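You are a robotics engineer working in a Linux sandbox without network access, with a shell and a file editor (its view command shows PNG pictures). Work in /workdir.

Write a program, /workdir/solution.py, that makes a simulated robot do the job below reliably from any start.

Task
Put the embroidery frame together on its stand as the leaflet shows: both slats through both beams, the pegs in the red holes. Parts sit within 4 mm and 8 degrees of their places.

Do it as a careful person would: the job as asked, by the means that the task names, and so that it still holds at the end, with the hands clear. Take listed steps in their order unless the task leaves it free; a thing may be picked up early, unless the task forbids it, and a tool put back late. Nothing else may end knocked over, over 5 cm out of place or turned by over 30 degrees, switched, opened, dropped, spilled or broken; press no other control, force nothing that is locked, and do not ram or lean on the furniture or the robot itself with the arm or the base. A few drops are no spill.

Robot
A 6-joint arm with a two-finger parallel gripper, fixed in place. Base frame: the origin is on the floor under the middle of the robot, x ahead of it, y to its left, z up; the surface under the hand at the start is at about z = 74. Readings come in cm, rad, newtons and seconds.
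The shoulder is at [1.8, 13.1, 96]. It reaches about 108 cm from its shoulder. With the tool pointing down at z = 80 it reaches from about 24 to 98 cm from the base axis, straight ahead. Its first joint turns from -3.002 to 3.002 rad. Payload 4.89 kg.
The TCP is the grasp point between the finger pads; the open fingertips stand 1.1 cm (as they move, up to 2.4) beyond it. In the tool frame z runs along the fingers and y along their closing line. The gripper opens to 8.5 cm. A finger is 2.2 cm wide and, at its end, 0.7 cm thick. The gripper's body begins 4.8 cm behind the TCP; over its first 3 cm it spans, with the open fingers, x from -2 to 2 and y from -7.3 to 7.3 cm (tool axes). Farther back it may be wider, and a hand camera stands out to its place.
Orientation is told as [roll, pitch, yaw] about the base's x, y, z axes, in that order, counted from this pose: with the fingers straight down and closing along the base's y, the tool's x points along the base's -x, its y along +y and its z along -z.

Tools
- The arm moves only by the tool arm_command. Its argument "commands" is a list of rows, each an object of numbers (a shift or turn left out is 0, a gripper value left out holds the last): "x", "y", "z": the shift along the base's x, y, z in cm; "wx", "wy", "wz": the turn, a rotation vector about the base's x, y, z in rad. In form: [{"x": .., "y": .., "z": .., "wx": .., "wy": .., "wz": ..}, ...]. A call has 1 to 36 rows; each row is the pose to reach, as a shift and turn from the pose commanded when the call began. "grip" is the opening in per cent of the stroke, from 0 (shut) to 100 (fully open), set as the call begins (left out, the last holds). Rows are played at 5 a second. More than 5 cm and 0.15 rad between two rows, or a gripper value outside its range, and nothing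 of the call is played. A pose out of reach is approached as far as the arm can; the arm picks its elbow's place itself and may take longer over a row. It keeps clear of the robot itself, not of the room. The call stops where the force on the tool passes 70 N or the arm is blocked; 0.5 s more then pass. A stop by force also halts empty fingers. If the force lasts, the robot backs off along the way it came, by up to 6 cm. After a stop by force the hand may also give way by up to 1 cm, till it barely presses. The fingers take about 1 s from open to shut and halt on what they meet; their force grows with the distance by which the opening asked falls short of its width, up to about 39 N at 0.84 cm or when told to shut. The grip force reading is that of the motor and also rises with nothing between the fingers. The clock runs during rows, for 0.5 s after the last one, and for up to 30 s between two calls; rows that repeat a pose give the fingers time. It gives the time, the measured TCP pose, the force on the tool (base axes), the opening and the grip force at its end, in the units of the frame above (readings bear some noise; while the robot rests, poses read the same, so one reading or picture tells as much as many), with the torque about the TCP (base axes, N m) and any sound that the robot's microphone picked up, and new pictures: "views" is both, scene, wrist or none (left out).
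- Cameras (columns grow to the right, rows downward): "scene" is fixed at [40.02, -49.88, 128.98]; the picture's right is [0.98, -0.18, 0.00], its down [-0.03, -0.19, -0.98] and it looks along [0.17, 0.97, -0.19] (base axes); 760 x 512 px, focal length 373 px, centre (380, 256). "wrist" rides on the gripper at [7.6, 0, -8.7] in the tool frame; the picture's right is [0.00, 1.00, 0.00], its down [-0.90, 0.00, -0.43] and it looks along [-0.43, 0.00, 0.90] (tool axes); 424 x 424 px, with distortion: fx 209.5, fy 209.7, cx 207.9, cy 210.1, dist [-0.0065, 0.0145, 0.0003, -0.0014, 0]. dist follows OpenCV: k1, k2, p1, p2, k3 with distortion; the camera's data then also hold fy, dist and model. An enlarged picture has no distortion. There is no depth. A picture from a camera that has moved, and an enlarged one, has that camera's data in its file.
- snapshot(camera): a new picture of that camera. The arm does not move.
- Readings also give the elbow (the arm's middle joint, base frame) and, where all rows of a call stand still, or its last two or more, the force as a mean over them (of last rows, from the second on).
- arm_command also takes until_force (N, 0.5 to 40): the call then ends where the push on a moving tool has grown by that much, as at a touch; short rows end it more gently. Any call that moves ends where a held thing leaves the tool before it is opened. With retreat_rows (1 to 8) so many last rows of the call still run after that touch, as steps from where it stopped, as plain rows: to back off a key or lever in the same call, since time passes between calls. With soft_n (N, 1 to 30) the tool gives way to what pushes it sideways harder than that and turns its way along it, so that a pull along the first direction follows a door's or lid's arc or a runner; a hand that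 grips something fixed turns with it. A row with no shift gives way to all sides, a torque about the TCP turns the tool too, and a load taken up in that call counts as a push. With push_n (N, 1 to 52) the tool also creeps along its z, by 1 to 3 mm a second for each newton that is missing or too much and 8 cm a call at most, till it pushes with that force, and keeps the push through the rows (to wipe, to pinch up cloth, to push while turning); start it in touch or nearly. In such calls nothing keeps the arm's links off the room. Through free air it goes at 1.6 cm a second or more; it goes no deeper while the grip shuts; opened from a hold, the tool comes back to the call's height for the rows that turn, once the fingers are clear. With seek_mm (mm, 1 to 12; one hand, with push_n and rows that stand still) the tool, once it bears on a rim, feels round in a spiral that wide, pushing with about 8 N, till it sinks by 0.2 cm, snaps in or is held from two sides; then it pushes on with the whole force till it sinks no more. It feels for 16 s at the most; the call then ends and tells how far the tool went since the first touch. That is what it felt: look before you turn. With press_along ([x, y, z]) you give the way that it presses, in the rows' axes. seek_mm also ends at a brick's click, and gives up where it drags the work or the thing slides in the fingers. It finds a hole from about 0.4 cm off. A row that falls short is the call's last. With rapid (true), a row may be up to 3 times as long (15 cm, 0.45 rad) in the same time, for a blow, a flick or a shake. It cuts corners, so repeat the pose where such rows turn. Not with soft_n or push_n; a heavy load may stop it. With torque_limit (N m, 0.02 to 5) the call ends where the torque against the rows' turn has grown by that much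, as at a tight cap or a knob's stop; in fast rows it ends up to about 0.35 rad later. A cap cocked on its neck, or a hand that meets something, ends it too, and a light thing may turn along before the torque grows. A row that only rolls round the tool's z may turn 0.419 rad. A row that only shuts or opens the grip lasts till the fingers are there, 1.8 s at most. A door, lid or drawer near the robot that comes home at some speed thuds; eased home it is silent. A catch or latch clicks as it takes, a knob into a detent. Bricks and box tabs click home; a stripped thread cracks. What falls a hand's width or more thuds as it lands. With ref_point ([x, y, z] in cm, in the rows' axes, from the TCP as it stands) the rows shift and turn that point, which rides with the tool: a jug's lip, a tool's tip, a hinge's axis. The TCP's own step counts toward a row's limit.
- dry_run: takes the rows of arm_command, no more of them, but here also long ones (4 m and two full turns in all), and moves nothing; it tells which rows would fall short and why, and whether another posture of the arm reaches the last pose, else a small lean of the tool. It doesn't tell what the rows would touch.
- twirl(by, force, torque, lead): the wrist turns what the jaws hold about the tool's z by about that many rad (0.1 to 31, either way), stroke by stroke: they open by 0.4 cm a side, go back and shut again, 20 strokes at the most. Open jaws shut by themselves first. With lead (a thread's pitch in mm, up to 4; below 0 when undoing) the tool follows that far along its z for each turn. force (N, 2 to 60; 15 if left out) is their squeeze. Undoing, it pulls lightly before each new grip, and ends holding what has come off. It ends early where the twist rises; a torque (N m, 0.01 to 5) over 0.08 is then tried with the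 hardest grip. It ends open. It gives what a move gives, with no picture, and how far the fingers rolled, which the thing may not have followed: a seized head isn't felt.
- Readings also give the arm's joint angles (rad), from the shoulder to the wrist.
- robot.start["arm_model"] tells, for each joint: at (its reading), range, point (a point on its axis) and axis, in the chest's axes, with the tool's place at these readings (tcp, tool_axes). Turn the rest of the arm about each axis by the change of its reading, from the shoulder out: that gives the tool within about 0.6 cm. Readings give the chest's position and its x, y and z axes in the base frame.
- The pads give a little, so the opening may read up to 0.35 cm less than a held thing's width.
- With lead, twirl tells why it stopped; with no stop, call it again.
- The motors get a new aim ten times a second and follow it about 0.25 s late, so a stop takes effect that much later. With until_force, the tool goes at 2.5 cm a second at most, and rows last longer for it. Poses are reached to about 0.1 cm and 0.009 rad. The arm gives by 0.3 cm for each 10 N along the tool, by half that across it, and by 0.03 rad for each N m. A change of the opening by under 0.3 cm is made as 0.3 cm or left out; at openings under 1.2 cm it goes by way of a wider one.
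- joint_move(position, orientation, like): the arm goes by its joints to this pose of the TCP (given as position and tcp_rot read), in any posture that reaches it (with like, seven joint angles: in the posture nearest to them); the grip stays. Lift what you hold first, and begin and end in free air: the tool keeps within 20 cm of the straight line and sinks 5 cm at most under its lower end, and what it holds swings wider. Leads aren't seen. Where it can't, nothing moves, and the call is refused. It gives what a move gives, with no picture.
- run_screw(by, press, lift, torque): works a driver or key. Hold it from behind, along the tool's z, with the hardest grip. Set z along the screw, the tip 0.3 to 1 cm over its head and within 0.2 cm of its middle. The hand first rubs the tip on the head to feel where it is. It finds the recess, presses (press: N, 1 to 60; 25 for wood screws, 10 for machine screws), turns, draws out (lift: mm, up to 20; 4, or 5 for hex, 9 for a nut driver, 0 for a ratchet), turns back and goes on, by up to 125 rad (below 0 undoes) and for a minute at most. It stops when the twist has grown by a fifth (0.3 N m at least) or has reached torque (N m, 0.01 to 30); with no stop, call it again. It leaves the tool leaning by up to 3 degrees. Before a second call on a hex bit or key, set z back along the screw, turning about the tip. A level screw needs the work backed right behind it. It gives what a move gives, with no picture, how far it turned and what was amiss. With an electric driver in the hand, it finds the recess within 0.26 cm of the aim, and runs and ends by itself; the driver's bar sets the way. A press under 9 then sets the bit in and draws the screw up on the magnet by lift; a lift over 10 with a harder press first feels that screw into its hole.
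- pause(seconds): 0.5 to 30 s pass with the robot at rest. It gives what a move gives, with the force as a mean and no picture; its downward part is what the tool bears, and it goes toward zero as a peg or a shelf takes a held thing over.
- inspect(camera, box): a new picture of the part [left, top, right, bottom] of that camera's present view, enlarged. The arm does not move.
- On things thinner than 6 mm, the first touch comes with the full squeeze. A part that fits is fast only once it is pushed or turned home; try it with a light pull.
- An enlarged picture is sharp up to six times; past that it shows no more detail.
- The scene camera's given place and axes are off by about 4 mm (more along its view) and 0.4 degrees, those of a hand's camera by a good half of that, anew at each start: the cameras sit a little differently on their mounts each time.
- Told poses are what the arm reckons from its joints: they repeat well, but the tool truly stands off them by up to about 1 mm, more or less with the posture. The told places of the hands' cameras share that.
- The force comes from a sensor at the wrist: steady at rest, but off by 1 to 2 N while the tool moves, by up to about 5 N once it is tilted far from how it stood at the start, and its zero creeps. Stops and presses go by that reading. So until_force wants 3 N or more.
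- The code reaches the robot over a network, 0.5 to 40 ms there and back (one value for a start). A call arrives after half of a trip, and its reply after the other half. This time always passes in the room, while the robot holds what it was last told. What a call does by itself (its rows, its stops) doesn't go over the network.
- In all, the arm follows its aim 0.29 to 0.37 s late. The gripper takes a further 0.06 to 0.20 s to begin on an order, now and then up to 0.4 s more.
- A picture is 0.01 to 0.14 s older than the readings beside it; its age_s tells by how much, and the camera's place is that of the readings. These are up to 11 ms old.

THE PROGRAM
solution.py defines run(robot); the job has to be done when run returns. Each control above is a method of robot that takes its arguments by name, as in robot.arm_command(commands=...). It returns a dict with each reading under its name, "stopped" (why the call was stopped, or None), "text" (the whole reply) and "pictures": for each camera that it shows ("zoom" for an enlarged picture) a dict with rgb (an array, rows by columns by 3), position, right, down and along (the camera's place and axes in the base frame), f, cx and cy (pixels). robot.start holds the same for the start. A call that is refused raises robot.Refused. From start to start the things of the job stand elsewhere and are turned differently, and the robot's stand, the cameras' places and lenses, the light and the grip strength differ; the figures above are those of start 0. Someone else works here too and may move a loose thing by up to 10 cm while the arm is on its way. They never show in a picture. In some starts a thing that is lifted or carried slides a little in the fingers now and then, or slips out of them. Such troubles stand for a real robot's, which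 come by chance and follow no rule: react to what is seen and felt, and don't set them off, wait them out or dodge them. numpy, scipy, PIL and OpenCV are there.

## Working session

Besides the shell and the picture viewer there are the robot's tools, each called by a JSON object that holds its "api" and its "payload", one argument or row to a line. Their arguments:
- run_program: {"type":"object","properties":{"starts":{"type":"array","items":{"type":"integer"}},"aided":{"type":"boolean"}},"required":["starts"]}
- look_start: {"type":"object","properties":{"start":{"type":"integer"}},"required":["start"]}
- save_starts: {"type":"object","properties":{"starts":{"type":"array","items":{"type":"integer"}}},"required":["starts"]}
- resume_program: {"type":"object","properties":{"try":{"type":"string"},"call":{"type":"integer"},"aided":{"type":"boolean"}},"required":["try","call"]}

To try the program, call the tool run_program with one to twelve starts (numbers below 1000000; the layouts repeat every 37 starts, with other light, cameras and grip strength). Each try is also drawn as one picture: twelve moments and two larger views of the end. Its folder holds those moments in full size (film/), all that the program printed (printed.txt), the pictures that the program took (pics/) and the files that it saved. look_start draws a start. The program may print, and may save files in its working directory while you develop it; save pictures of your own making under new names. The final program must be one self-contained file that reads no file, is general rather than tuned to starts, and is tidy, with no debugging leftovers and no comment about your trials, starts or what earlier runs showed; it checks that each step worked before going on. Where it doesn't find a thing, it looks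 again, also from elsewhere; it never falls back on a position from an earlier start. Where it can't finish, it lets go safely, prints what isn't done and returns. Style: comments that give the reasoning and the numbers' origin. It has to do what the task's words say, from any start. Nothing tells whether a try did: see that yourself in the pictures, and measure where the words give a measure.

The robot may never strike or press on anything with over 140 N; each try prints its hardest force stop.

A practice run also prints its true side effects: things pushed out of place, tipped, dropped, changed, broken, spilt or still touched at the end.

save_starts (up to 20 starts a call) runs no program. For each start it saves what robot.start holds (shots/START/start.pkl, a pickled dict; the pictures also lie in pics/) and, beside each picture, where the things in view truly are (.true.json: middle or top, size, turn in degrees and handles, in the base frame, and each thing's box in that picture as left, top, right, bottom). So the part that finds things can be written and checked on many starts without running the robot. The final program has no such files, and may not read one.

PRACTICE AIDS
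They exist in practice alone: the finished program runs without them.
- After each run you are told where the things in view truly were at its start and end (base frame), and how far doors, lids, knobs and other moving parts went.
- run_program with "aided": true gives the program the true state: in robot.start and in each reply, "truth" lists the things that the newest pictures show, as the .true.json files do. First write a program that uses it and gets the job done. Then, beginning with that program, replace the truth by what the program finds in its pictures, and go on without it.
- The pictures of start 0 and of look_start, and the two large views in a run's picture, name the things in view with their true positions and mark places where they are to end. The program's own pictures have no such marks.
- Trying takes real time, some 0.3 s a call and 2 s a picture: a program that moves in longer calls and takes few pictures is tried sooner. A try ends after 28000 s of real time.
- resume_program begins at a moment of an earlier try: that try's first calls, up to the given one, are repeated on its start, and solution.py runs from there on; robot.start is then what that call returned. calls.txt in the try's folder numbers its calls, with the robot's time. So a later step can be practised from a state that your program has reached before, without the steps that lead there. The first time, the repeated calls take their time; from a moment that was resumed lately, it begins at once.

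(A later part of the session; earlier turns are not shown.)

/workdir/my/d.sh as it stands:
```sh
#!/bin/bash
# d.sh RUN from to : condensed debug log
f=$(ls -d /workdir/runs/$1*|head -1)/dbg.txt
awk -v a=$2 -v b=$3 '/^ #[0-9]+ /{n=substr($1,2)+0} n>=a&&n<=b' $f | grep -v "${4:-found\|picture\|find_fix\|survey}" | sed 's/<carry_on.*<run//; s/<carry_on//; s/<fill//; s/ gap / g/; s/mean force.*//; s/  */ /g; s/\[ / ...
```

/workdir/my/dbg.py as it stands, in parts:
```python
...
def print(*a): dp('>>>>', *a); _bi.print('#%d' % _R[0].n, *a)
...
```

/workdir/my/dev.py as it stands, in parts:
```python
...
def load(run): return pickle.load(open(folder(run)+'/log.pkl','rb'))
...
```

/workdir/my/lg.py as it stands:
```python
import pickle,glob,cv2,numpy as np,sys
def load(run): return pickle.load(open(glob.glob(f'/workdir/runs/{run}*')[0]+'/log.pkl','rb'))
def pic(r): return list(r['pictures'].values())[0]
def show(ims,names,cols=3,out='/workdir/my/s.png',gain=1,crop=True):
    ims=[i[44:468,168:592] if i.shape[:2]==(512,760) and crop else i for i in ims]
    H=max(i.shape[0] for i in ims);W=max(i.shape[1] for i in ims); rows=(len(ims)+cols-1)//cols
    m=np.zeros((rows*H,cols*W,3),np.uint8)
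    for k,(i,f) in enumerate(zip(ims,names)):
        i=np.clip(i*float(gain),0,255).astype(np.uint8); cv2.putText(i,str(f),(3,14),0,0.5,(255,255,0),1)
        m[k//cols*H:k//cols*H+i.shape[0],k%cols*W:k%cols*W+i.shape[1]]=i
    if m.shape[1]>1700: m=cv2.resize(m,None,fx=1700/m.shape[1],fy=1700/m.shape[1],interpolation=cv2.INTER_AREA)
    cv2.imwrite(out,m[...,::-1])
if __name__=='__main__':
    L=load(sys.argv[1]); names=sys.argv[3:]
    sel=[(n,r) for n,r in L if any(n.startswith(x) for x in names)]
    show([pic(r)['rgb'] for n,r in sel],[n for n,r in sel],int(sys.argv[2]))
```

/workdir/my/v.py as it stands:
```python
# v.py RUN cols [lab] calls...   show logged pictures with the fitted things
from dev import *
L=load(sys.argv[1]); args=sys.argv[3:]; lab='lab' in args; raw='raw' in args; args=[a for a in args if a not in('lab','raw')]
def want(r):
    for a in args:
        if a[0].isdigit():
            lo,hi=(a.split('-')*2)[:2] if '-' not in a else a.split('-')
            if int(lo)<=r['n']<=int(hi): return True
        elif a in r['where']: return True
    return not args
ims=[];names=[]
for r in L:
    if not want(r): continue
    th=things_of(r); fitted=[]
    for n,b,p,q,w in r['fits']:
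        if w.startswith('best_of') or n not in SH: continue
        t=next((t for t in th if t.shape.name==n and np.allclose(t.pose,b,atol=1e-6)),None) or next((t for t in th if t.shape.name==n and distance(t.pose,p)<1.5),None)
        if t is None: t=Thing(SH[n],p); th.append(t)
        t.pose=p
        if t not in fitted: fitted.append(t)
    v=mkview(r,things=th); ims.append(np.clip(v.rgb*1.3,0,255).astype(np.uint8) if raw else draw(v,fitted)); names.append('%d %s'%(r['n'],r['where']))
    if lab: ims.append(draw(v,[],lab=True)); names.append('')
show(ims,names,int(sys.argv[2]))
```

```bash
cd /workdir && grep "fit check_frame beam" runs/019_start7/dbg.txt | cut -c20-110 | awk '{print $2,$3,$4,$6}' | paste - - | head -12; my/d.sh 019_start7 56 80 | cut -c1-170; echo; my/d.sh 019_start7 190 258 "found\|picture\|find_fix\|survey\|travel\|fit \|rise" 140
```

```text
q0.91 [74.05 46.53 y48.46	q0.91 [74.06 46.45 y48.46
q0.86 [74. 46.39 y48.54	q0.88 [61.2 57.38 y48.54
q0.89 [73.97 46.4 y48.48	q0.90 [61.24 57.47 y48.39
q0.89 [74.05 46.43 y48.12	q0.91 [61.32 57.61 y48.43
q0.89 [74.07 46.41 y48.15	q0.90 [61.34 57.58 y48.47
q0.89 [74.05 46.43 y48.17	q0.89 [61.32 57.58 y48.46
q0.86 [74.05 46.41 y48.15	q0.90 [61.34 57.56 y48.42
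q0.77 [74.17 46.33 y48.54	q0.75 [61.41 57.65 y48.81
 #57 t126 travel<look<check_frame r11 [66.17, 50.63, 103.02] g8.50 F[-0.8, -0.2, 1.1] 
 fit check_frame stand q0.84 [67.66 51.94 74. ] y48.46 t[0 0] moved [0.04 0.03 0 ] [0 0 -0.13]
 fit check_frame beam q0.91 [74.06 46.45 79.55] y48.46 t[0 0] moved [0.13 0.01 0 ] [0. 0 0]
 #59 t129 travel<look<look_closely r9 [51.55, 74.17, 94.09] g8.50 F[0.1, -0.4, 0.2] 
 fit look_closely beam q0.96 [53.93 78.08 75.55] y49.20 t[0 0] moved [0 0 0] [0 0 0]
== take beam at [53.93 78.08 75.55] y-130.80 t[0. 0] cost 0.8 along 0.0 fingers [-0.26 0 -0.97] g4.6 goal [61.34 57.54 79.55] y-131.54 t[0. 0]
 #61 t131 travel<take<advance r5 [53.67, 77.86, 85.84] g8.50 F[-0.2, 0.6, -1.1] 
 fit measure beam q0.93 [53.99 78.11 75.55] y-130.78 t[0. 0] moved [-0.05 0.03 0 ] [0. 0 0.03]
 #63 t135 take<advance r17 [53.73, 77.89, 77.91] g4.64 F[-0.5, 0.8, -0.3] 
 fit measure beam q0.99 [53.92 78.15 75.55] y-130.77 t[0. 0] moved [0.01 -0.09 0 ] [0. 0 0.01]
 #65 t137 close_on<take<advance r2 [53.71, 77.89, 77.91] g3.00 F[-0.3, 0.4, -0.4] 
 in hand off [-0.02 -0.02 -0.03] [-0.11 0.5 0.28]
 #66 t142 rise<travel<lay_beam r23 [53.75, 77.89, 88.51] g3.00 F[-0.7, 0.7, -2.4] 
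 #67 t144 travel<lay_beam<advance r7 [61.12, 57.25, 88.4] g3.00 F[-0.3, 0.7, -2.2] 
 #68 t146 bring<lay_beam<advance r8 [61.18, 57.3, 85.39] g3.00 F[-0.4, 0.2, -1.4] 
 fit measure beam q0.90 [61.41 57.51 82.59] y-132.04 t[0.24 0.1 ] moved [0 0.05 -0.44] [0.1 0.27 -0.3 ]
 #70 t148 bring<lay_beam<advance r3 [61.15, 57.38, 84.59] g3.00 F[0.2, 0.8, -2.6] 
 #71 t150 bring<lay_beam<advance r10 [61.17, 57.44, 83.61] g3.00 F[-0.8, 0.3, -2.0] 
 #72 t152 lay_beam<advance r9 [60.91, 57.16, 83.61] g3.00 F[0.2, 1.0, -1.8] row 6: TOUCH
 #73 t154 lay_beam<advance r8 [61.05, 57.3, 82.97] g3.00 F[0.1, 1.1, -1.8] 
 #74 t157 bring<lay_beam<advance r8 [61.08, 57.28, 82.38] g3.00 F[0.1, 1.0, -0.6] row 8: TOUCH
 #75 t158 release<advance r2 [61.08, 57.28, 82.38] g4.06 F[-0.1, 0.8, -0.2] 
 #76 t160 rise<travel<look r8 [61.06, 57.26, 85.82] g4.06 F[0.1, 0.0, -0.7] 
 #77 t162 travel<look<check_frame r7 [66.19, 50.75, 102.94] g8.50 F[0.1, -0.1, 0.1] 
 fit check_frame stand q0.80 [67.58 51.9 74. ] y48.54 t[0 0] moved [-0.09 0.03 0 ] [0 0 0.08]
 fit check_frame beam q0.86 [74. 46.39 79.55] y48.54 t[0 0] moved [0.13 -0.01 0 ] [0. 0 0]
 fit check_frame beam q0.88 [61.2 57.38 79.55] y48.54 t[0 0] moved [-0.11 -0.05 0 ] [0 0 0]
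 #79 t165 travel<look<look_closely r10 [91.21, 34.06, 93.56] g8.50 F[-0.2, 0.7, -0.7] 
 fit look_closely slat q0.94 [98.75 37.13 76.3 ] y110.49 t[0. 0] moved [0 0 0] [0 0 0]
== take slat at [98.75 37.13 76.3 ] y-69.51 t[0 0] cost 5.9 along -12.4 fingers [0. 0.47 -0.88] g4.2 goal [67.58 51.9 81.5 ] y-41.46 t[0. 0]

== take peg at [62.49 72.17 74.7 ] y-82.40 t[0. 0] cost 2.3 along -0.5 fingers [0. 0.12 -0.99] g3.0 goal [51.5 70.61 74.7 ] y22.83 t[0. 0]
 #199 t446 take<fetch<advance r20 [62.1, 72.6, 76.77] g3.04 F[-0.3, 0.5, 0.4] 
 #201 t447 close_on<take<fetch r2 [62.1, 72.6, 76.78] g1.36 F[-0.1, 0.2, 0.5] 
 in hand off [-0.04 -0.01 0.06] [-0.39 0.23 -0.2 ]
 #204 t461 bring<lay_by<fetch r21 [51.21, 70.15, 77.58] g1.36 F[-0.6, 0.0, 0.2] 
 #205 t464 bring<lay_by<fetch r9 [51.18, 70.18, 76.77] g1.36 F[-0.8, 0.4, 2.5] 
 #206 t465 release<lay_by<fetch r2 [51.16, 70.16, 76.65] g2.42 F[-0.8, 0.5, 0.5] 
== take peg at [51.39 70.88 74.7 ] y23.10 t[0 0] cost 1.1 along -2.0 fingers [0.77 0 -0.64] g3.0 goal [77.68 53.86 79.95] y-96.68 t[-90. 0]
 #212 t488 take<advance r20 [48.53, 69.66, 76.53] g3.00 F[0.8, 1.3, -0.6] 
 #214 t490 close_on<take<advance r2 [48.53, 69.66, 76.53] g1.40 F[0.5, 1.3, -0.5] 
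 in hand off [0.04 0 0.03] [-0.18 0.08 0.13]
 #218 t507 bring<set_peg<advance r9 [76.24, 55.06, 85.51] g1.40 F[0.7, 0.8, 0.8] 
 #220 t508 bring<set_peg<advance r2 [76.25, 55.08, 85.12] g1.40 F[0.8, 0.8, 0.8] 
 #221 t513 bring<set_peg<advance r21 [76.23, 55.07, 83.07] g1.40 F[0.3, 0.2, 1.8] row 21: TOUCH
 #222 t514 release<advance r2 [76.23, 55.07, 83.07] g2.38 F[0.3, 0.0, 0.9] 
== take peg at [50.1 56.11 74.7 ] y-121.47 t[0. 0] cost 3.7 along -2.5 fingers [0.31 0.14 -0.94] g4.2 goal [47.16 63.89 74.7 ] y-11.55 t[0. 
 #232 t539 take<fetch<advance r20 [51.55, 58.74, 76.81] g4.21 F[-0.3, -0.1, 0.8] 
 #234 t541 close_on<take<fetch r2 [51.55, 58.75, 76.83] g1.40 F[-0.2, -0.2, 0.9] 
 in hand off [0.03 -0.03 0.01] [-0.19 -0.22 -0.38]
 #237 t555 bring<lay_by<fetch r21 [44.3, 64.29, 79.52] g1.36 F[0.2, 0.4, -0.4] row 18: TOUCH
 #238 t556 release<lay_by<fetch r2 [44.3, 64.3, 79.53] g2.42 F[-0.1, 0.4, -0.3] 
== take peg at [46.61 64.94 74.7 ] y4.96 t[0 0] cost 1.3 along -2.0 fingers [0.77 0 -0.64] g3.0 goal [68.26 61.99 79.95] y-96.60 t[-90. 0]
 #244 t577 take<advance r20 [43.57, 64.7, 76.63] g2.96 F[1.1, 0.9, -0.4] 
 #246 t579 close_on<take<advance r2 [43.57, 64.69, 76.62] g1.36 F[1.0, 1.1, -0.4] 
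 in hand off [0.01 -0.02 -0.04] [-0.07 -0.21 0.02]
 #249 t592 bring<set_peg<advance r9 [69.3, 60.42, 85.57] g1.36 F[-0.7, 0.6, -0.2] 
 #251 t593 bring<set_peg<advance r2 [69.29, 60.4, 85.18] g1.36 F[-0.5, 0.9, -0.3] 
 #252 t597 bring<set_peg<advance r21 [69.33, 60.44, 83.34] g1.36 F[-0.2, 1.0, 0.2] row 19: TOUCH
 #253 t599 release<advance r2 [69.33, 60.44, 83.34] g2.42 F[-0.8, 1.0, -0.5] 
>>>> The frame is put together.
```

View /workdir/runs/019_start7/film.png

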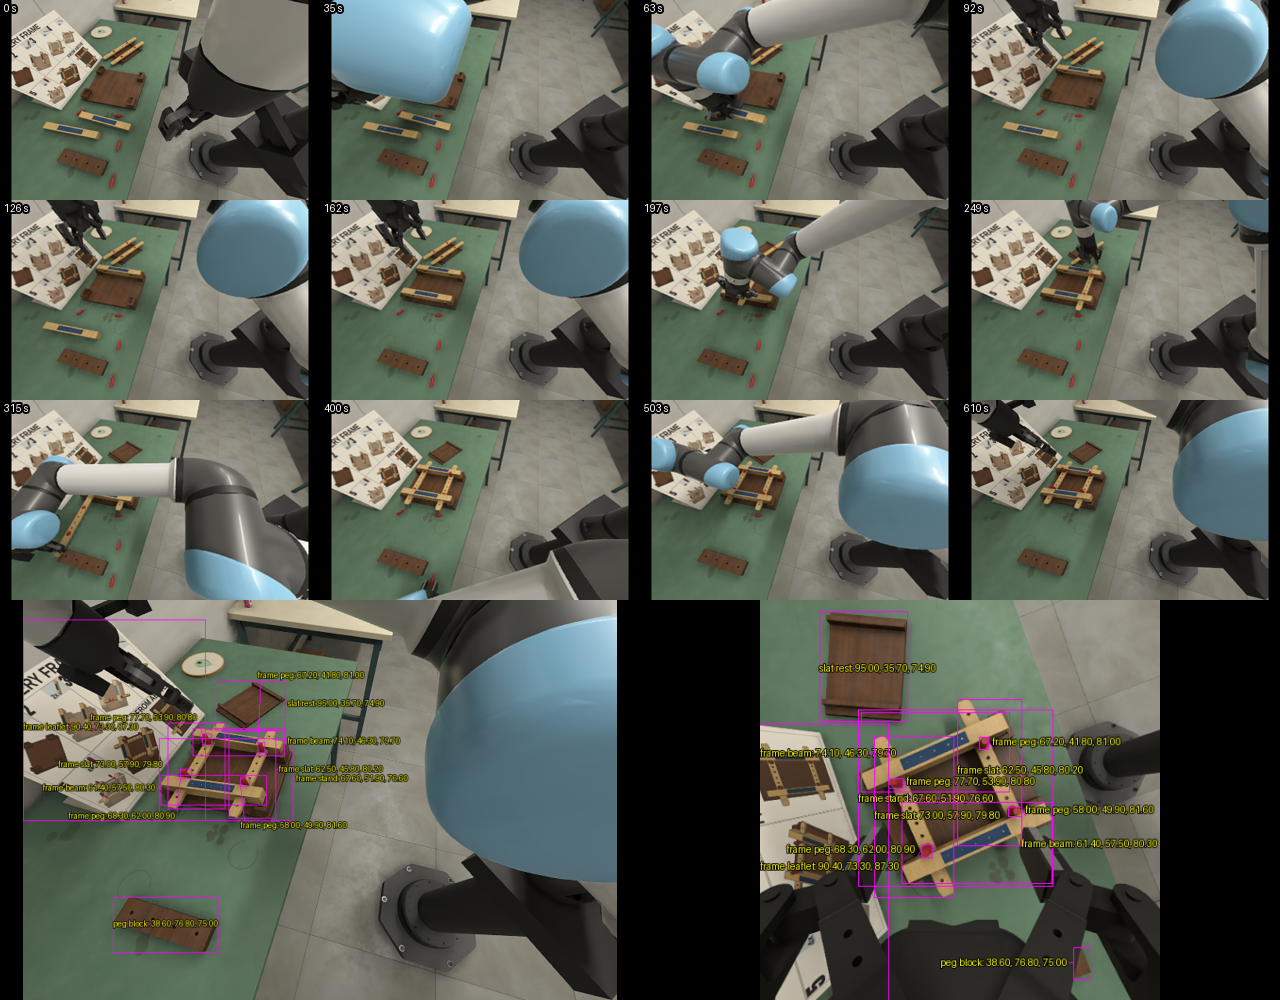

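```bash
cd /workdir && my/d.sh 019_start7 249 258 "found\|picture" 150; echo ----; my/d.sh 019_start12 186 260 "found\|picture\|find_fix\|survey\|check_frame\|look_closely" 170; cd my; python v.py 019_start7 3 250 256-258
```

```text
 #249 t592 bring<set_peg<advance r9 [69.3, 60.42, 85.57] g1.36 F[-0.7, 0.6, -0.2] 
 fit measure peg q1.00 [68.25 62.03 82.53] y35.11 t[-89.5 0.5] moved [0 0.04 0 ] [0 0 0.43]
 #251 t593 bring<set_peg<advance r2 [69.29, 60.4, 85.18] g1.36 F[-0.5, 0.9, -0.3] 
 #252 t597 bring<set_peg<advance r21 [69.33, 60.44, 83.34] g1.36 F[-0.2, 1.0, 0.2] row 19: TOUCH
 #253 t599 release<advance r2 [69.33, 60.44, 83.34] g2.42 F[-0.8, 1.0, -0.5] 
 #254 t601 rise<travel<look r7 [69.35, 60.42, 86.0] g2.42 F[-1.6, 0.4, -1.7] 
 #255 t605 travel<look<check_frame r20 [66.16, 50.73, 102.95] g8.50 F[-0.8, -0.1, 0.6] 
 fit check_frame stand q0.81 [67.62 51.98 74. ] y48.50 t[0 0] moved [0.03 0.01 0 ] [0. 0 0.08]
 fit check_frame beam q0.77 [74.17 46.33 79.55] y48.54 t[0 0] moved [0.11 -0.2 0 ] [0. 0 0.05]
 fit check_frame beam q0.75 [61.41 57.65 79.55] y48.81 t[0 0] moved [0.13 -0.04 0 ] [0 0 0.31]
 fit check_frame slat q0.71 [62.41 45.97 79.55] y138.84 t[0. 0] moved [0.06 -0.03 0 ] [0. 0 0.41]
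 fit check_frame slat q0.84 [73.01 58.03 79.55] y138.74 t[0 0] moved [0.06 0.11 0 ] [0 0 0.3]
 fit check_frame peg q0.77 [67.22 41.88 79.95] y-138.05 t[-90. 0] moved [0 -0.09 -0.11] [0 0 0]
 fit check_frame peg q0.00 [57.74 50.05 79.95] y-135.46 t[-90. 0] moved [0. 0 0.] [0. 0 0.]
 fit check_frame peg q0.91 [77.73 53.94 79.95] y29.23 t[-90. 0] moved [0 -0.04 -0.04] [0. 0 0.]
 fit check_frame peg q1.00 [68.37 62.07 79.95] y51.72 t[-90. 0] moved [0 0.03 -0.05] [0 0 0]
 #257 t610 travel<look<check_frame r16 [66.32, 54.8, 102.85] g8.50 F[-0.1, 0.1, 0.7] 
 fit check_frame peg q0.93 [57.85 49.84 79.95] y-143.24 t[-90. 0] moved [0. 0.08 -0.22] [0. 0 0]
>>>> The frame is put together.
----
 fit measure peg q1.00 [74.28 51.89 82.43] y20.39 t[-89.46 -0.49] moved [0 0.05 0 ] [0. 0 -0.6]
 #187 t453 bring<set_peg<advance r2 [73.0, 53.14, 85.0] g1.40 F[1.0, -0.7, -0.6] 
 #188 t458 bring<set_peg<advance r21 [72.96, 53.15, 82.97] g1.40 F[1.1, -0.4, -0.1] row 21: TOUCH
 #189 t459 release<advance r2 [72.96, 53.16, 82.98] g2.44 F[0.4, -0.3, -0.5] 
 #190 t462 rise<travel<look r8 [72.96, 53.16, 86.05] g2.44 F[0.9, -0.9, -1.0] 
== take peg at [49.98 56.72 74.7 ] y34.44 t[0 0] cost 7.9 along -0.5 fingers [-0.31 -0.26 -0.92] g4.2 goal [41.3 62.75 74.7 ] y-8.11 t[0. 0]
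 #195 t479 travel<take<fetch r28 [49.68, 57.05, 86.41] g8.53 F[-0.1, -1.1, -0.3] 
 fit measure peg q0.96 [49.98 56.69 74.7 ] y33.94 t[0. 0] moved [-0.02 -0.02 0 ] [0. 0 -0.5]
 #197 t484 take<fetch<advance r20 [49.68, 57.08, 77.07] g4.20 F[0.2, -0.4, -0.2] 
 fit measure peg q0.68 [49.93 56.65 74.7 ] y33.66 t[0. 0] moved [-0.06 0 0 ] [0. 0 -0.28]
 #199 t486 close_on<take<fetch r2 [49.71, 57.21, 77.63] g0.00 F[-1.2, 1.1, 11.0] 
>>>> Looking again, for the fingers did not close on the peg.
 #200 t488 let_go r2 [49.71, 57.22, 77.7] g4.12 F[-0.6, -1.0, -0.4] 
 #201 t493 rise<let_go r19 [49.67, 57.04, 85.85] g4.12 F[-0.2, -1.1, -0.7] 
>>>> Looking again, for the hand caught on something on its way up.
 #202 t494 let_go r2 [49.67, 57.04, 85.84] g4.12 F[-0.1, -1.0, -0.5] 
 #203 t495 rise<let_go r3 [49.65, 57.05, 86.44] g4.12 F[-0.2, -1.0, -0.5] 
== take peg at [49.73 56.6 74.7 ] y49.30 t[0. 0] cost 5.7 along -0.5 fingers [-0.31 -0.14 -0.94] g3.1 goal [41.3 62.75 74.7 ] y-8.11 t[0. 0]
 #216 t530 travel<take<fetch r26 [49.51, 56.72, 85.84] g8.53 F[0.0, -1.0, -0.9] 
 fit measure peg q0.97 [49.75 56.54 74.7 ] y49.09 t[0. 0] moved [-0.03 -0.06 0 ] [0. 0 -0.21]
 #218 t535 take<fetch<advance r20 [49.51, 56.63, 76.84] g3.12 F[-0.5, -0.7, 0.0] 
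 fit measure peg q0.89 [49.71 56.5 74.7 ] y49.15 t[0 0] moved [-0.05 0 0. ] [0 0 0.06]
 #220 t537 close_on<take<fetch r2 [49.51, 56.64, 76.88] g1.40 F[-0.6, -1.0, 0.7] 
 in hand off [-0.06 -0.05 -0.05] [0.05 0.15 0.11]
 #221 t542 rise<travel<lay_by r23 [49.6, 56.65, 87.39] g1.40 F[-0.1, -1.4, -2.5] 
 #222 t550 travel<lay_by<fetch r36 [43.81, 61.29, 93.36] g1.40 F[-0.1, -1.7, 0.0] 
 #223 t554 travel<lay_by<fetch r17 [41.31, 63.04, 87.36] g1.40 F[-0.7, -1.6, 0.4] 
 #224 t559 bring<lay_by<fetch r21 [41.31, 63.08, 77.65] g1.40 F[-0.7, -1.4, 0.2] 
 #225 t562 bring<lay_by<fetch r9 [41.37, 63.08, 77.01] g1.40 F[-0.6, -0.8, 1.2] row 9: TOUCH
 #226 t564 release<lay_by<fetch r2 [41.38, 63.08, 77.01] g2.44 F[-0.6, -1.1, 0.2] 
 #227 t568 rise<travel<look r19 [41.33, 63.05, 85.86] g2.44 F[-0.5, -1.0, -0.1] 
== take peg at [41.23 62.97 74.7 ] y15.78 t[0. 0] cost 1.1 along -2.0 fingers [0.77 0 -0.64] g3.0 goal [65.31 60.36 79.95] y100.02 t[-90. 0]
 #230 t581 travel<take<advance r31 [38.29, 62.09, 86.01] g8.53 F[1.4, -1.0, -0.4] 
 fit measure peg q1.00 [41.2 62.91 74.7 ] y15.57 t[0 0] moved [-0.05 -0.04 0 ] [0 0 -0.21]
 #232 t586 take<advance r20 [38.31, 62.08, 76.56] g2.95 F[1.4, -1.2, -0.3] 
 fit measure peg q0.98 [41.18 62.9 74.7 ] y15.88 t[0. 0] moved [-0.03 -0.01 0 ] [0 0 0.31]
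 #234 t588 close_on<take<advance r2 [38.31, 62.07, 76.56] g1.40 F[1.3, -1.1, -0.1] 
 in hand off [-0.06 0.02 0.01] [-0.18 -0.09 0.39]
 #235 t593 rise<travel<set_peg r22 [38.3, 62.08, 87.0] g1.40 F[1.9, -1.0, -0.7] 
 #236 t598 travel<set_peg<advance r23 [66.63, 59.06, 89.07] g1.40 F[-1.4, -1.4, 0.6] 
 #237 t600 bring<set_peg<advance r9 [66.61, 59.07, 86.88] g1.40 F[-0.2, -1.8, 1.8] row 7: TOUCH
>>>> Looking again, for something stands over the red hole.
 #238 t602 rise<let_go r6 [66.59, 59.04, 89.04] g1.40 F[-0.7, -1.7, 0.5] 
 #239 t608 travel<lay_by<let_go r24 [48.78, 69.42, 87.01] g1.40 F[1.2, -1.1, 0.0] 
 #240 t613 bring<lay_by<let_go r21 [48.77, 69.46, 77.36] g1.40 F[1.4, -1.0, -0.2] 
 #241 t615 bring<lay_by<let_go r9 [48.77, 69.46, 76.54] g1.40 F[1.7, -1.2, 2.7] 
 #242 t616 release<lay_by<let_go r2 [48.74, 69.44, 76.43] g2.44 F[1.2, -0.8, 0.2] 
 #243 t618 let_go r2 [48.74, 69.44, 76.44] g2.44 F[1.4, -1.4, -0.1] 
 #244 t622 rise<let_go r21 [48.76, 69.43, 86.02] g2.44 F[1.7, -1.0, -0.4] 
>>>> Looking again, for a beam does not sit in its place.
```

View /workdir/my/s.png

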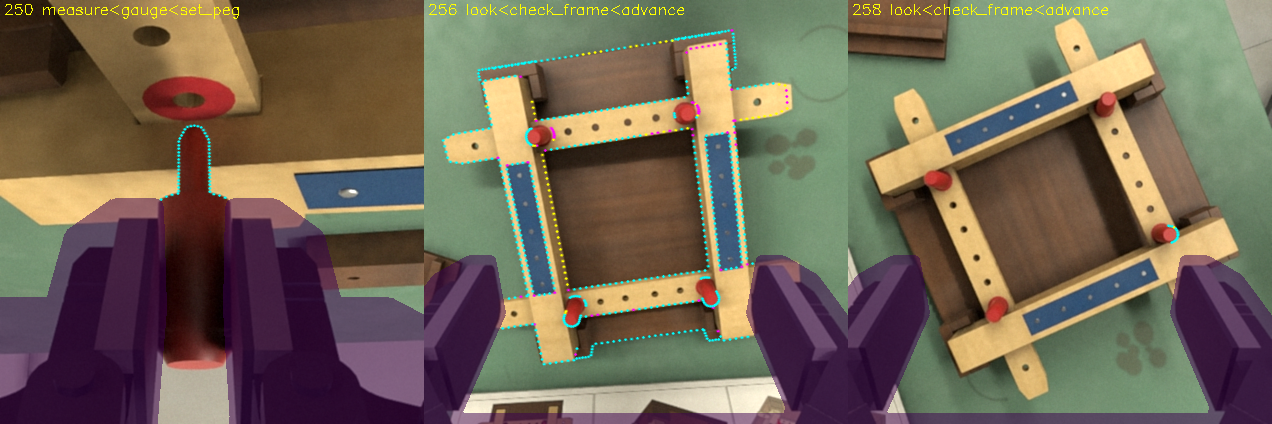

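```bash
cd /workdir && X="found\|picture\|find_fix\|survey\|check_frame"; echo == 2; my/d.sh 019_start2 22 29 "$X" 150; echo == 34;  my/d.sh 019_start34 40 47 "$X" 150; my/d.sh 019_start34 53 57 "picture\|find_fix\|<survey" 420 | tail -5; echo == 13; my/d.sh 019_start13 189 194 "$X" 260; cd my; python v.py 019_start34 3 44 56-57 && cp s.png s1.png; python v.py 019_start2 3 26 && python -c "
import cv2,numpy as np
a=cv2.imread('s1.png');b=cv2.imread('s.png');cv2.imwrite('s.png',np.hstack([a[:,:848],b[:,:424]]))"
```

```text
== 2
 #23 t59 travel<look<look_closely r8 [37.43, 68.41, 94.66] g8.51 F[-0.9, 0.0, 0.9] 
 fit look_closely beam q1.00 [37.7 69.23 75.55] y43.56 t[0 0] moved [0 0 0] [0. 0 0.]
== take beam at [37.7 69.23 75.55] y-136.44 t[0. 0] cost 2.0 along 0.0 fingers [0. 0 -1.] g3.5 goal [64.55 53.62 79.55] y50.21 t[0. 0]
 #25 t63 travel<take<advance r7 [37.71, 69.24, 85.56] g8.51 F[0.5, -0.5, 1.0] 
 fit measure beam q1.00 [37.69 69.24 75.55] y-136.37 t[0. 0] moved [0. -0.01 0 ] [0. 0 0.07]
 #27 t67 take<advance r17 [37.77, 69.2, 79.48] g3.47 F[-0.5, -0.5, 1.3] row 14: TOUCH
>>>> Looking again, for the fingers met something above the beam.
 #28 t68 let_go r2 [37.77, 69.2, 79.48] g3.47 F[0.1, -0.5, 0.9] 
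 #29 t71 rise<let_go r14 [37.71, 69.24, 85.58] g3.47 F[-0.1, -0.2, 0.2] 
== 34
 #41 t100 travel<look<look_closely r8 [40.06, 73.49, 94.16] g8.48 F[0.4, -0.4, 0.3] 
 fit look_closely beam q0.93 [41.97 77.57 75.55] y33.83 t[0 0] moved [0 0 0] [0 0 0]
== take beam at [41.97 77.57 75.55] y33.83 t[0 0] cost 0.0 along 0.0 fingers [0. 0 -1.] g4.6 goal [50.92 62.5 79.55] y-134.57 t[0. 0]
 #43 t105 travel<take<advance r24 [41.95, 77.55, 85.54] g8.48 F[0.4, -0.5, 0.5] 
 fit measure beam q0.96 [41.97 77.61 75.55] y33.93 t[0 0] moved [0.02 0.03 0 ] [0. 0 0.1]
 #45 t109 take<advance r17 [41.95, 77.57, 78.59] g4.60 F[0.0, -0.8, 1.2] row 17: TOUCH
>>>> Looking again, for the fingers met something above the beam.
 #46 t110 let_go r2 [41.95, 77.58, 78.6] g4.60 F[0.1, -0.5, 0.7] 
 #47 t114 rise<let_go r15 [41.92, 77.57, 85.53] g4.60 F[0.4, 0.0, -0.5] 
 found slat [76.35 30.01 76.3 ] y-63.94 t[0 0] q0.98 | loose ppppss
 #56 t135 travel<look<check_frame r16 [55.53, 55.12, 103.01] g8.48 F[1.0, -0.6, 0.0] 
 fit check_frame stand q0.92 [56.92 56.57 74. ] y45.48 t[0 0] moved [0.06 -0.02 0 ] [0. 0 -0.02]
 fit check_frame beam q0.91 [63.08 50.73 79.55] y45.47 t[0 0] moved [0.16 -0.03 0 ] [0. 0 -0.01]
>>>> Looking again, for no beam is to be had.
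== 13
 fit measure peg q0.88 [48.49 87.2 74.7 ] y-7.58 t[0. 0] moved [0.02 0.02 0 ] [0 0 0.07]
 #190 t469 close_on<take<fetch r2 [45.5, 87.29, 77.03] g1.36 F[-1.4, -1.5, 0.4] 
 in hand off [0.03 -0.01 0.06] [0.2 -0.26 -0.56]
 #191 t474 rise<travel<lay_by r22 [45.49, 87.36, 87.53] g1.36 F[-1.3, -1.0, -0.2] 
 #192 t476 travel<lay_by<fetch r36 [45.42, 87.16, 91.48] g1.36 F[-1.7, -1.2, 0.7] out of reach, approached as far as the arm can: row 2 (row 2: joint 3 at its end (1 is at the shoulder); short by 2.0 cm and 0.0 rad)
>>>> Looking again, for the arm was stopped on its way.
 #193 t484 travel<lay_by<let_go r36 [47.61, 72.98, 88.13] g1.36 F[-1.0, -0.9, 0.5] 
 #194 t486 travel<lay_by<let_go r8 [47.75, 70.27, 87.59] g1.36 F[-0.3, -0.2, -0.2] 
```

View /workdir/my/s.png

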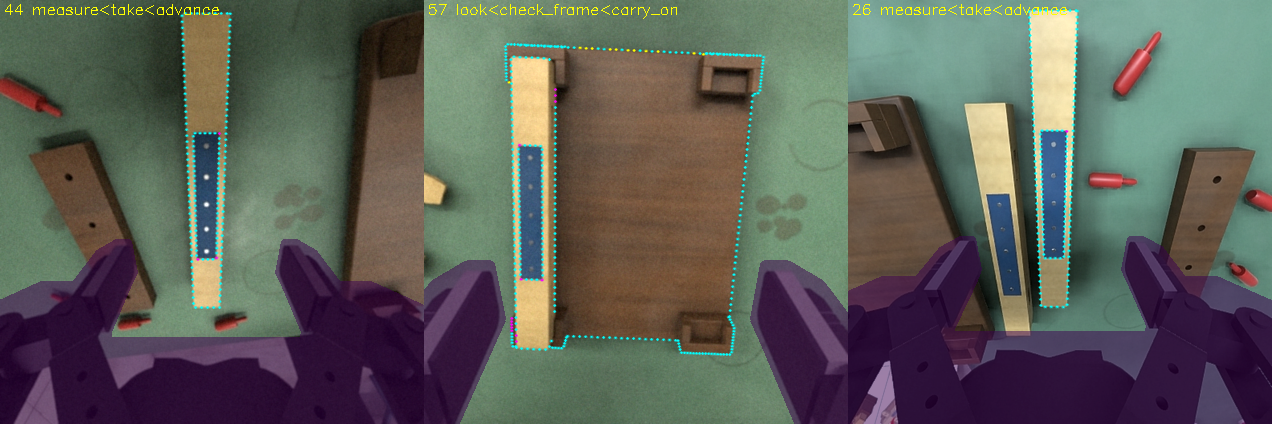

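```bash
cd /workdir/my && python - <<'E'
from dev import *
L=load('019_start34'); print([(r['n'],r['where'][:12]) for r in L if 46<r['n']<82])
L=load('019_start2'); print([(r['n'],r['where'][:12]) for r in L if 86<r['n']<140])
E
grep -n "found" ../runs/019_start34/dbg.txt | sed -n 11,24p | grep -o "^[0-9]*\|beam \[[^;|]*" | paste -s | cut -c1-700; ./d.sh 019_start2 84 136 "picture\|find_fix\|<survey\|check_frame\|travel" 330 | grep -v "^ found" | cut -c1-150; python v.py 019_start34 3 49 51 && cp s.png s1.png
```

```text
[(49, 'survey<carry'), (51, 'survey<carry'), (53, 'survey<carry'), (55, 'survey<carry'), (57, 'look<check_f'), (59, 'survey<carry'), (61, 'survey<carry'), (63, 'survey<carry'), (65, 'survey<carry'), (67, 'look<check_f'), (69, 'survey<carry'), (71, 'survey<carry'), (73, 'survey<carry'), (75, 'survey<carry'), (77, 'look<check_f'), (79, 'look<look_cl'), (81, 'measure<take')]
[(87, 'measure<take'), (92, 'survey<carry'), (94, 'survey<carry'), (96, 'survey<carry'), (98, 'survey<carry'), (100, 'survey<carry'), (102, 'look<check_f'), (104, 'look<look_cl'), (106, 'measure<take'), (108, 'measure<take'), (112, 'measure<gaug'), (114, 'measure<gaug'), (117, 'measure<gaug'), (121, 'measure<gaug'), (123, 'measure<gaug'), (128, 'look<check_f'), (130, 'look<look_cl'), (132, 'look<look_cl'), (134, 'look<look_cl'), (136, 'look<look_cl'), (138, 'survey<carry')]
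98	99	100	101	119	120	121	122	140	141	beam [40.36 82.29 75.55] y33.74 t[-0. -0.] q0.71	142	143	150	beam [40.59 82.47 75.55] y33.88 t[-0. -0.] q0.94	180
 fit measure slat q1.00 [75.53 26.08 76.3 ] y-29.46 t[0 0] moved [-0.01 -0.08 0 ] [0. 0 -0.02]
 #86 t187 take<advance r17 [64.77, 32.21, 77.81] g4.20 F[-0.3, -0.3, 0.7] 
 fit measure slat q1.00 [75.54 26.09 76.3 ] y-29.44 t[0. 0] moved [0.01 0.02 0 ] [0. 0 0.01]
 #88 t189 close_on<take<advance r2 [64.77, 32.21, 77.82] g2.60 F[-0.1, -0.7, 0.9] 
 in hand off [-0.01 -0.02 0.03] [0.23 -0.17 0.04]
>>>> Looking again, for the slat slipped out of the fingers.
 fit look_closely slat q1.00 [79.44 33.17 76.3 ] y-29.47 t[0 0] moved [0 0 0] [0. 0 0.03]
== take slat at [79.44 33.17 76.3 ] y-29.47 t[0 0] cost 0.9 along -12.4 fingers [0. 0 -1.] g4.2 goal [52.85 52.82 79.55] y141.04 t[0. 0]
 fit measure slat q1.00 [79.42 33.11 76.3 ] y-29.38 t[0 0] moved [0.02 -0.06 0 ] [0 0 0.08]
 #107 t232 take<advance r17 [68.59, 39.21, 77.83] g4.17 F[-0.5, -0.8, 0.5] 
 fit measure slat q0.99 [79.42 33.08 76.3 ] y-29.47 t[0. 0] moved [0.01 -0.02 0 ] [0. 0 -0.08]
 #109 t234 close_on<take<advance r2 [68.59, 39.22, 77.86] g2.60 F[-0.6, -0.6, 1.1] 
 in hand off [0.04 -0.02 -0.09] [-0.11 0.17 0.02]
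 fit measure slat q1.00 [72.93 36.66 85.37] y140.75 t[0.2 0.48] moved [0 -0.02 0 ] [0.3 -0.03 -0.25]
 #113 t249 bring<thread_slat<advance r13 [82.62, 28.79, 81.11] g2.60 F[-0.5, -0.6, -0.4] 
 fit measure slat q1.00 [72.93 36.6 79.52] y141.08 t[-0.07 0.01] moved [0 0 -0.01] [-0.01 0.04 -0.02]
 #115 t250 bring<enter_slot<thread_slat r2 [82.63, 28.79, 81.12] g2.60 F[-1.0, -0.6, -0.1] 
 #116 t253 bring<enter_slot<thread_slat r12 [80.64, 30.39, 81.16] g2.60 F[-0.6, -0.5, -0.2] 
 fit measure slat q1.00 [70.99 38.24 79.57] y140.83 t[-0.07 0.21] moved [0 -0.03 0 ] [0.2 0 -0.13]
 #118 t260 bring<enter_slot<thread_slat r30 [69.39, 39.43, 81.1] g2.60 F[-0.5, -0.5, 0.0] 
 #119 t261 bring<enter_slot<thread_slat r2 [69.46, 39.32, 81.18] g2.60 F[-0.2, -0.3, -0.7] 
 #120 t264 bring<enter_slot<thread_slat r12 [67.57, 40.95, 81.21] g2.60 F[-0.3, -0.6, -0.8] 
 fit measure slat q0.99 [57.93 48.81 79.67] y140.82 t[0.1 -0.09] moved [0. -0.01 0.05] [-0.3 -0.17 -0.01]
 #122 t268 bring<thread_slat<advance r14 [62.55, 44.97, 81.14] g2.60 F[0.7, -0.5, 0.2] 
 fit measure slat q1.00 [52.93 52.86 79.6 ] y140.59 t[0.14 -0.23] moved [0 -0.02 0.01] [-0.08 -0.04 -0.12]
 #124 t269 bring<thread_slat<advance r2 [62.54, 44.97, 81.13] g2.60 F[0.7, 0.1, -0.2] 
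 #125 t270 release<advance r2 [62.54, 44.97, 81.13] g3.56 F[0.0, -0.8, 0.1] 
 fit look_closely slat q0.00 [81.48 33.32 74.4 ] y-29.50 t[0. 0] moved [0. 0 0.] [0. 0 0.]
 fit look_closely slat q0.00 [81.48 33.32 74.4 ] y-29.50 t[0. 0] moved [0. 0 0.] [0. 0 0.]
 fit look_closely slat q0.07 [76.92 23.91 74.4 ] y-60.11 t[0. 0] moved [-0.11 -0.98 0 ] [0. 0 3.]
 fit look_closely slat q0.12 [76.93 23.7 74.4 ] y-59.56 t[0. 0] moved [0.18 -0.09 0 ] [0 0 0.55]
>>>> Looking again, for no slat is to be had.
```

View /workdir/my/s1.png

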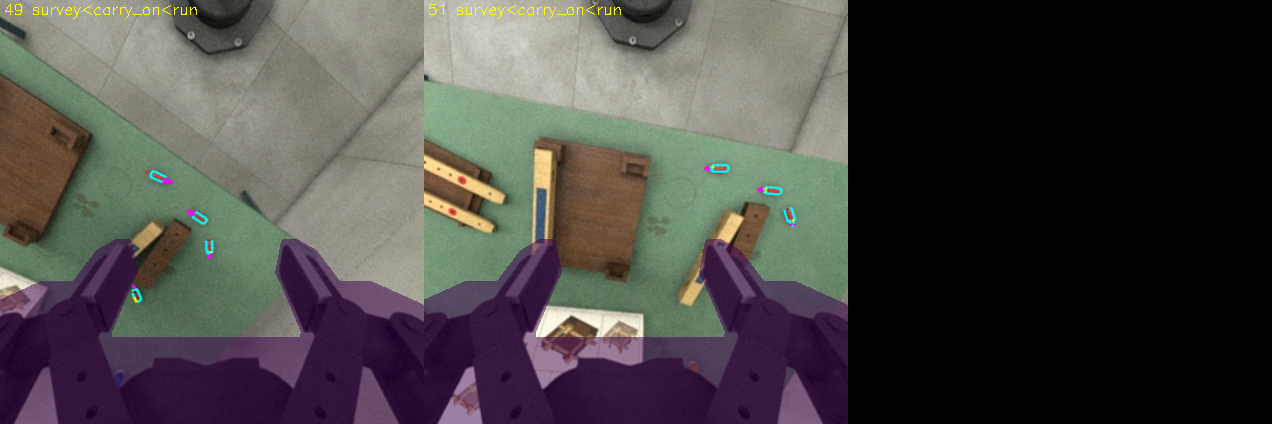

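```bash
cd /workdir/my && python v.py 019_start2 3 98 134 136; grep "found" ../runs/019_start2/dbg.txt | tail -32 | head -16 | grep -o "slat \[[^;|]*\|loose.*" | paste -s | sed 's/\t/ /g; s/loose \([a-z]*\)/(\1)\n/g; s/t\[-*0\. *-*0\.\]//g' | cut -c1-200
```

```text
slat [79.44 33.18 76.3 ] y-29.49  q0.99  (pppspss)
 (pppsps)
 (pppsps)
 (pppsps)
 (pppsps)
 (pppssp)
 (pppssp)
 (pppssp)
 (pppssp)
 (pppssp)
 (pppssp)
 (pppssp)
 (pppssp)
 (pppssp)
 (pppssp)
 (ppsspp)
```

View /workdir/my/s.png

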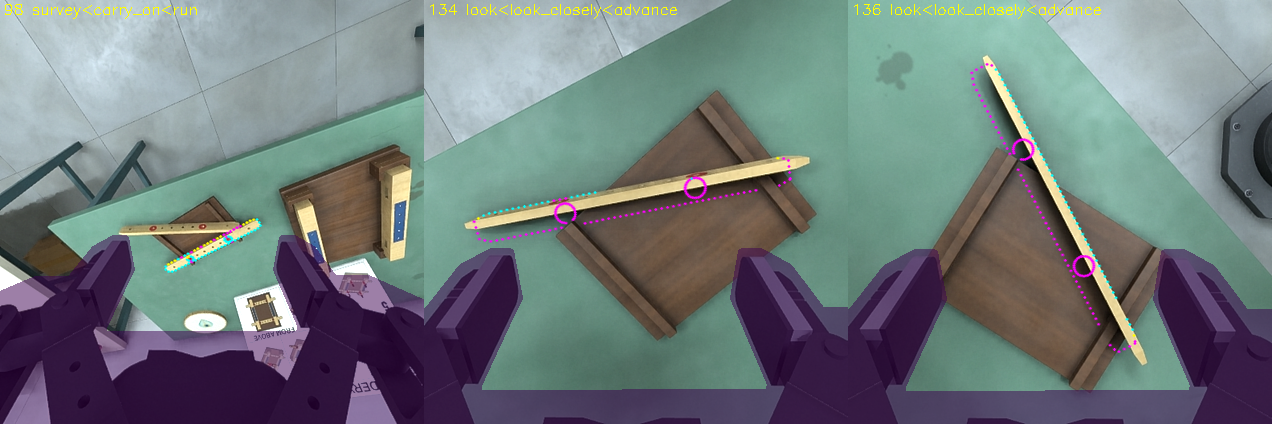

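```bash
cd /workdir && X="found\|picture\|find_fix\|survey\|check_frame\|look_closely"; for s in 3 27 29 7 36 2; do grep -B3 "left the tool" runs/019_start$s/dbg.txt | grep "left the tool" | sed 's/<advance.*r\([0-9]*\) \[/ r\1 [/; s/the held.*//' | sed "s/^/$s/"; done; grep "== take" runs/019_start27/dbg.txt | cut -c1-130 | sed 's/t\[[^]]*\]//; s/  */ /g'| tail -13 | head -7; echo == 36; my/d.sh 019_start36 250 273 "$X" 130; echo == 22; my/d.sh 019_start22 183 189 "$X" 130; echo == 34; my/d.sh 019_start34 118 133 "found\|picture\|stand\|beam" 130
```

```text
3 #50 t115 rise<travel<lay_beam r23 [36.73, 56.58, 82.59] gap 0.00 F[0.3, 0.3, -0.5] stopped in row 11: 
3 #72 t156 rise<travel<lay_beam r23 [36.71, 56.58, 82.73] gap 0.00 F[0.1, 0.0, -0.1] stopped in row 11: 
3 #94 t200 rise<travel<lay_beam r23 [36.75, 56.57, 88.21] gap 0.00 F[0.2, -0.2, 0.5] stopped in row 23: 
27 #163 t411 travel<set_peg r36 [47.96, 60.89, 89.13] gap 0.00 F[1.6, 1.0, 0.8] heard: thud stopped in row 36: 
27 #182 t454 travel<set_peg r24 [52.08, 75.24, 89.17] gap 0.00 F[-1.4, 0.5, 1.5] heard: thud stopped in row 9: 
27 #216 t543 travel<set_peg r27 [41.51, 65.91, 89.05] gap 0.00 F[0.0, 0.8, 1.1] heard: thud stopped in row 15: 
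29 #68 t150 rise<travel<thread_slat r20 [71.79, 30.63, 81.33] gap 0.00 F[0.2, -0.2, -0.3] stopped in row 8: 
29 #208 t487 rise<travel<set_peg r23 [48.66, 69.81, 87.04] gap 0.00 F[-0.1, 2.0, -0.8] heard: thud stopped in row 23: 
7 #46 t104 rise<travel<lay_beam r23 [53.83, 77.88, 80.96] gap 0.00 F[-0.2, -0.1, -1.2] stopped in row 7: 
36 #204 t485 travel<set_peg r26 [22.5, 53.51, 89.18] gap 0.00 F[-1.0, 1.0, -1.3] heard: thud stopped in row 5: 
2 #90 t195 travel<thread_slat r29 [68.72, 31.81, 86.85] gap 0.00 F[-0.5, -0.6, 0.5] stopped in row 7: 
== take slat at [89.27 37.46 76.3 ] y118.52 cost 4.9 along -12.4 fingers [-0.47 0. -0.88] gap 4.2 goal [58.9 49.34 
== take slat at [96.33 41.25 76.3 ] y-61.44 cost 5.2 along -12.4 fingers [ 0. 0.34 -0.94] gap 4.2 goal [64.67 55.04 81
== take slat at [64.78 55.12 81.5 ] y134.43 cost 5.7 along -6.0 fingers [-0.34 0. -0.94] gap 4.2 goal [70.51 60.7 7
== take peg at [26.23 89.79 74.7 ] y136.76 cost 1.1 along -2.0 fingers [ 0.77 0. -0.64] gap 3.0 goal [63.39 45.07 79
== take peg at [19.16 79.78 74.7 ] y102.95 cost 1.1 along -2.0 fingers [ 0.77 0. -0.64] gap 3.0 goal [54.64 53.82 79
== take peg at [50.32 87.52 74.7 ] y7.70 cost 4.3 along -2.0 fingers [ 0.68 0. -0.73] gap 3.0 goal [54.57 53.87 79.9
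== take peg at [28.85 78.62 74.7 ] y-89.61 cost 0.5 along -2.5 fingers [ 0. 0. -1.] gap 3.0 goal [22.86 78.2 74.7 ] y
== 36
 #250 t590 bring<set_peg<advance r2 [46.6, 50.52, 84.94] g1.35 F[0.3, -0.3, 1.7] 
 #251 t592 bring<set_peg<advance r21 [46.62, 50.53, 84.45] g1.35 F[0.1, 0.1, 1.8] row 7: TOUCH
 fit measure peg q0.71 [45.54 52.18 81.57] y-165.33 t[-89.34 -0.63] moved [0. -0.01 0 ] [0 0 -0.58]
 fit pin_to_hole slat q0.92 [49.93 48. 79.55] y135.81 t[0. 0] moved [0.07 -0.06 0 ] [0 0 0]
 #253 t593 set_peg<advance r2 [46.61, 50.52, 84.94] g1.35 F[0.3, 0.4, 1.3] 
 #254 t594 bring<set_peg<advance r2 [46.57, 50.58, 84.94] g1.35 F[-0.1, 0.1, 0.5] 
 #255 t596 bring<set_peg<advance r21 [46.57, 50.59, 84.44] g1.35 F[-0.2, 0.1, 2.1] row 7: TOUCH
 fit measure peg q0.80 [45.51 52.25 81.57] y-170.87 t[-89.51 -0.46] moved [-0.01 0.01 0 ] [0. 0 -0.29]
 fit pin_to_hole slat q0.92 [49.96 47.96 79.55] y135.81 t[0. 0] moved [0.01 -0.06 0 ] [0 0 0]
 #257 t598 set_peg<advance r2 [46.55, 50.58, 84.97] g1.35 F[0.2, -0.2, 0.9] 
 #258 t599 bring<set_peg<advance r2 [46.64, 50.77, 84.98] g1.35 F[0.3, -0.2, 1.6] 
 #259 t601 bring<set_peg<advance r21 [46.67, 50.76, 84.45] g1.35 F[0.0, 0.3, 2.0] row 8: TOUCH
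 fit measure peg q0.89 [45.63 52.44 81.58] y61.74 t[-89.41 0.51] moved [0. -0.01 0 ] [0. 0 0.42]
 fit pin_to_hole slat q0.90 [49.96 47.92 79.55] y135.81 t[0. 0] moved [-0.02 -0.03 0 ] [0. 0 0]
 #261 t602 set_peg<advance r2 [46.68, 50.76, 84.93] g1.35 F[-0.6, -0.2, 1.3] 
 #262 t603 bring<set_peg<advance r2 [46.43, 50.43, 84.95] g1.35 F[0.0, 0.0, 1.2] 
 #263 t605 bring<set_peg<advance r21 [46.44, 50.43, 84.43] g1.35 F[-0.3, 0.3, 2.1] row 7: TOUCH
 fit measure peg q1.00 [45.39 52.1 81.56] y44.92 t[-89.24 0.74] moved [0 0.02 0 ] [0. 0 0.78]
 fit pin_to_hole slat q0.92 [49.96 47.94 79.55] y135.81 t[0. 0] moved [0. -0.04 0 ] [0 0 0]
 #265 t606 set_peg<advance r2 [46.44, 50.44, 84.97] g1.35 F[0.1, -0.2, 1.4] 
 #266 t608 bring<set_peg<advance r2 [46.7, 50.5, 84.95] g1.35 F[-0.3, -0.2, 1.3] 
 #267 t610 bring<set_peg<advance r21 [46.71, 50.56, 84.42] g1.35 F[-0.2, 0.3, 2.4] row 7: TOUCH
 fit measure peg q1.00 [45.64 52.22 81.55] y83.13 t[-89.77 0.14] moved [0. 0 0] [0. 0 -0.13]
 fit pin_to_hole slat q0.96 [49.98 47.96 79.55] y135.81 t[0. 0] moved [0 -0.07 0 ] [0 0 0]
 #269 t611 set_peg<advance r2 [46.69, 50.53, 84.94] g1.35 F[0.1, -0.5, 1.7] 
 #270 t612 bring<set_peg<advance r2 [46.54, 50.79, 84.95] g1.35 F[0.3, -1.3, 1.4] 
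 #271 t614 bring<set_peg<advance r21 [46.57, 50.77, 84.44] g1.35 F[0.2, 0.2, 2.4] row 7: TOUCH
 fit measure peg q1.00 [45.5 52.43 81.57] y71.50 t[-89.72 0.22] moved [0 0 0] [0. 0 0.07]
 fit pin_to_hole slat q0.89 [49.95 47.99 79.55] y135.81 t[0. 0] moved [0.04 -0.07 0 ] [0 0 0]
 #273 t616 set_peg<advance r2 [46.55, 50.75, 84.95] g1.35 F[0.1, -0.4, 1.4] 
>>>> Looking again, for the peg does not go into its hole.
== 22
 #183 t453 rise<travel<look r20 [37.95, 67.61, 85.53] g2.35 F[-0.3, -0.3, -0.2] 
== take peg at [39.51 68. 74.7 ] y29.08 t[0 0] cost 1.9 along -2.0 fingers [0.68 0 -0.73] g3.0 goal [51.62 58.18 79.95] y18.40 t[-
 #186 t466 travel<take<advance r31 [36.98, 66.56, 86.03] g8.53 F[3.4, 3.7, 1.5] 
 fit measure peg q1.00 [39.52 68. 74.7 ] y29.13 t[0 0] moved [0.01 0 0 ] [0. 0 0.06]
 #188 t471 take<advance r20 [36.96, 66.6, 76.74] g3.04 F[3.3, 3.8, 1.6] 
 fit measure peg q0.00 [39.52 68. 74.7 ] y29.13 t[0 0] moved [0. 0 0.] [0. 0 0.]
>>>> Looking again, for the peg is not where it was.
== 34
 fit measure slat q0.99 [68.14 34.71 79.57] y136.25 t[0.8 0.34] moved [0 0 0] [0.24 0.02 -0.02]
 #119 t265 bring<enter_slot<thread_slat r30 [66.73, 36.02, 81.13] g2.60 F[0.8, -1.1, 1.3] 
 #120 t266 bring<enter_slot<thread_slat r2 [66.71, 36.0, 81.09] g2.60 F[1.2, 0.3, 2.4] 
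 #121 t269 bring<enter_slot<thread_slat r12 [64.85, 37.68, 81.07] g2.60 F[2.0, -1.1, 3.0] 
 fit measure slat q0.98 [55.89 46.34 79.54] y135.96 t[0.39 0.29] moved [-0.01 -0.02 0.01] [0.17 -0.11 0 ]
 #123 t272 bring<thread_slat<advance r14 [60.3, 42.17, 81.13] g2.60 F[0.8, -0.4, -0.1] 
 fit measure slat q0.94 [51.35 50.82 79.65] y135.86 t[0.57 -0.16] moved [0 -0.03 0.14] [-0.51 -0.59 -0.21]
 #125 t274 bring<thread_slat<advance r2 [60.3, 42.16, 81.13] g2.60 F[0.4, -0.1, 0.0] 
 #126 t275 release<advance r2 [60.3, 42.17, 81.13] g3.68 F[0.3, -1.0, 0.2] 
 #127 t278 rise<travel<look r10 [60.27, 42.17, 85.6] g3.68 F[0.0, -0.2, -0.7] 
 #128 t282 travel<look<check_frame r17 [55.63, 55.11, 102.95] g8.48 F[0.5, -0.8, 0.3] 
 fit check_frame slat q0.96 [51.3 50.75 79.55] y136.04 t[0. 0] moved [-0.23 -0.11 0 ] [0. 0 0.26]
 #130 t286 travel<look<check_frame r16 [55.22, 59.14, 102.82] g8.48 F[1.4, -0.3, -1.4] 
 fit check_frame slat q0.92 [51.32 50.73 79.55] y136.08 t[0. 0] moved [-0.26 -0.11 0 ] [0. 0 0.31]
 #132 t293 travel<look<check_frame r30 [59.63, 55.11, 102.83] g8.48 F[-0.2, 0.0, 1.0] 
 fit check_frame slat q0.90 [51.29 50.75 79.55] y135.92 t[0. 0] moved [-0.22 -0.11 0 ] [0. 0 0.14]
>>>> Looking again, for a slat does not sit in its place.
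```

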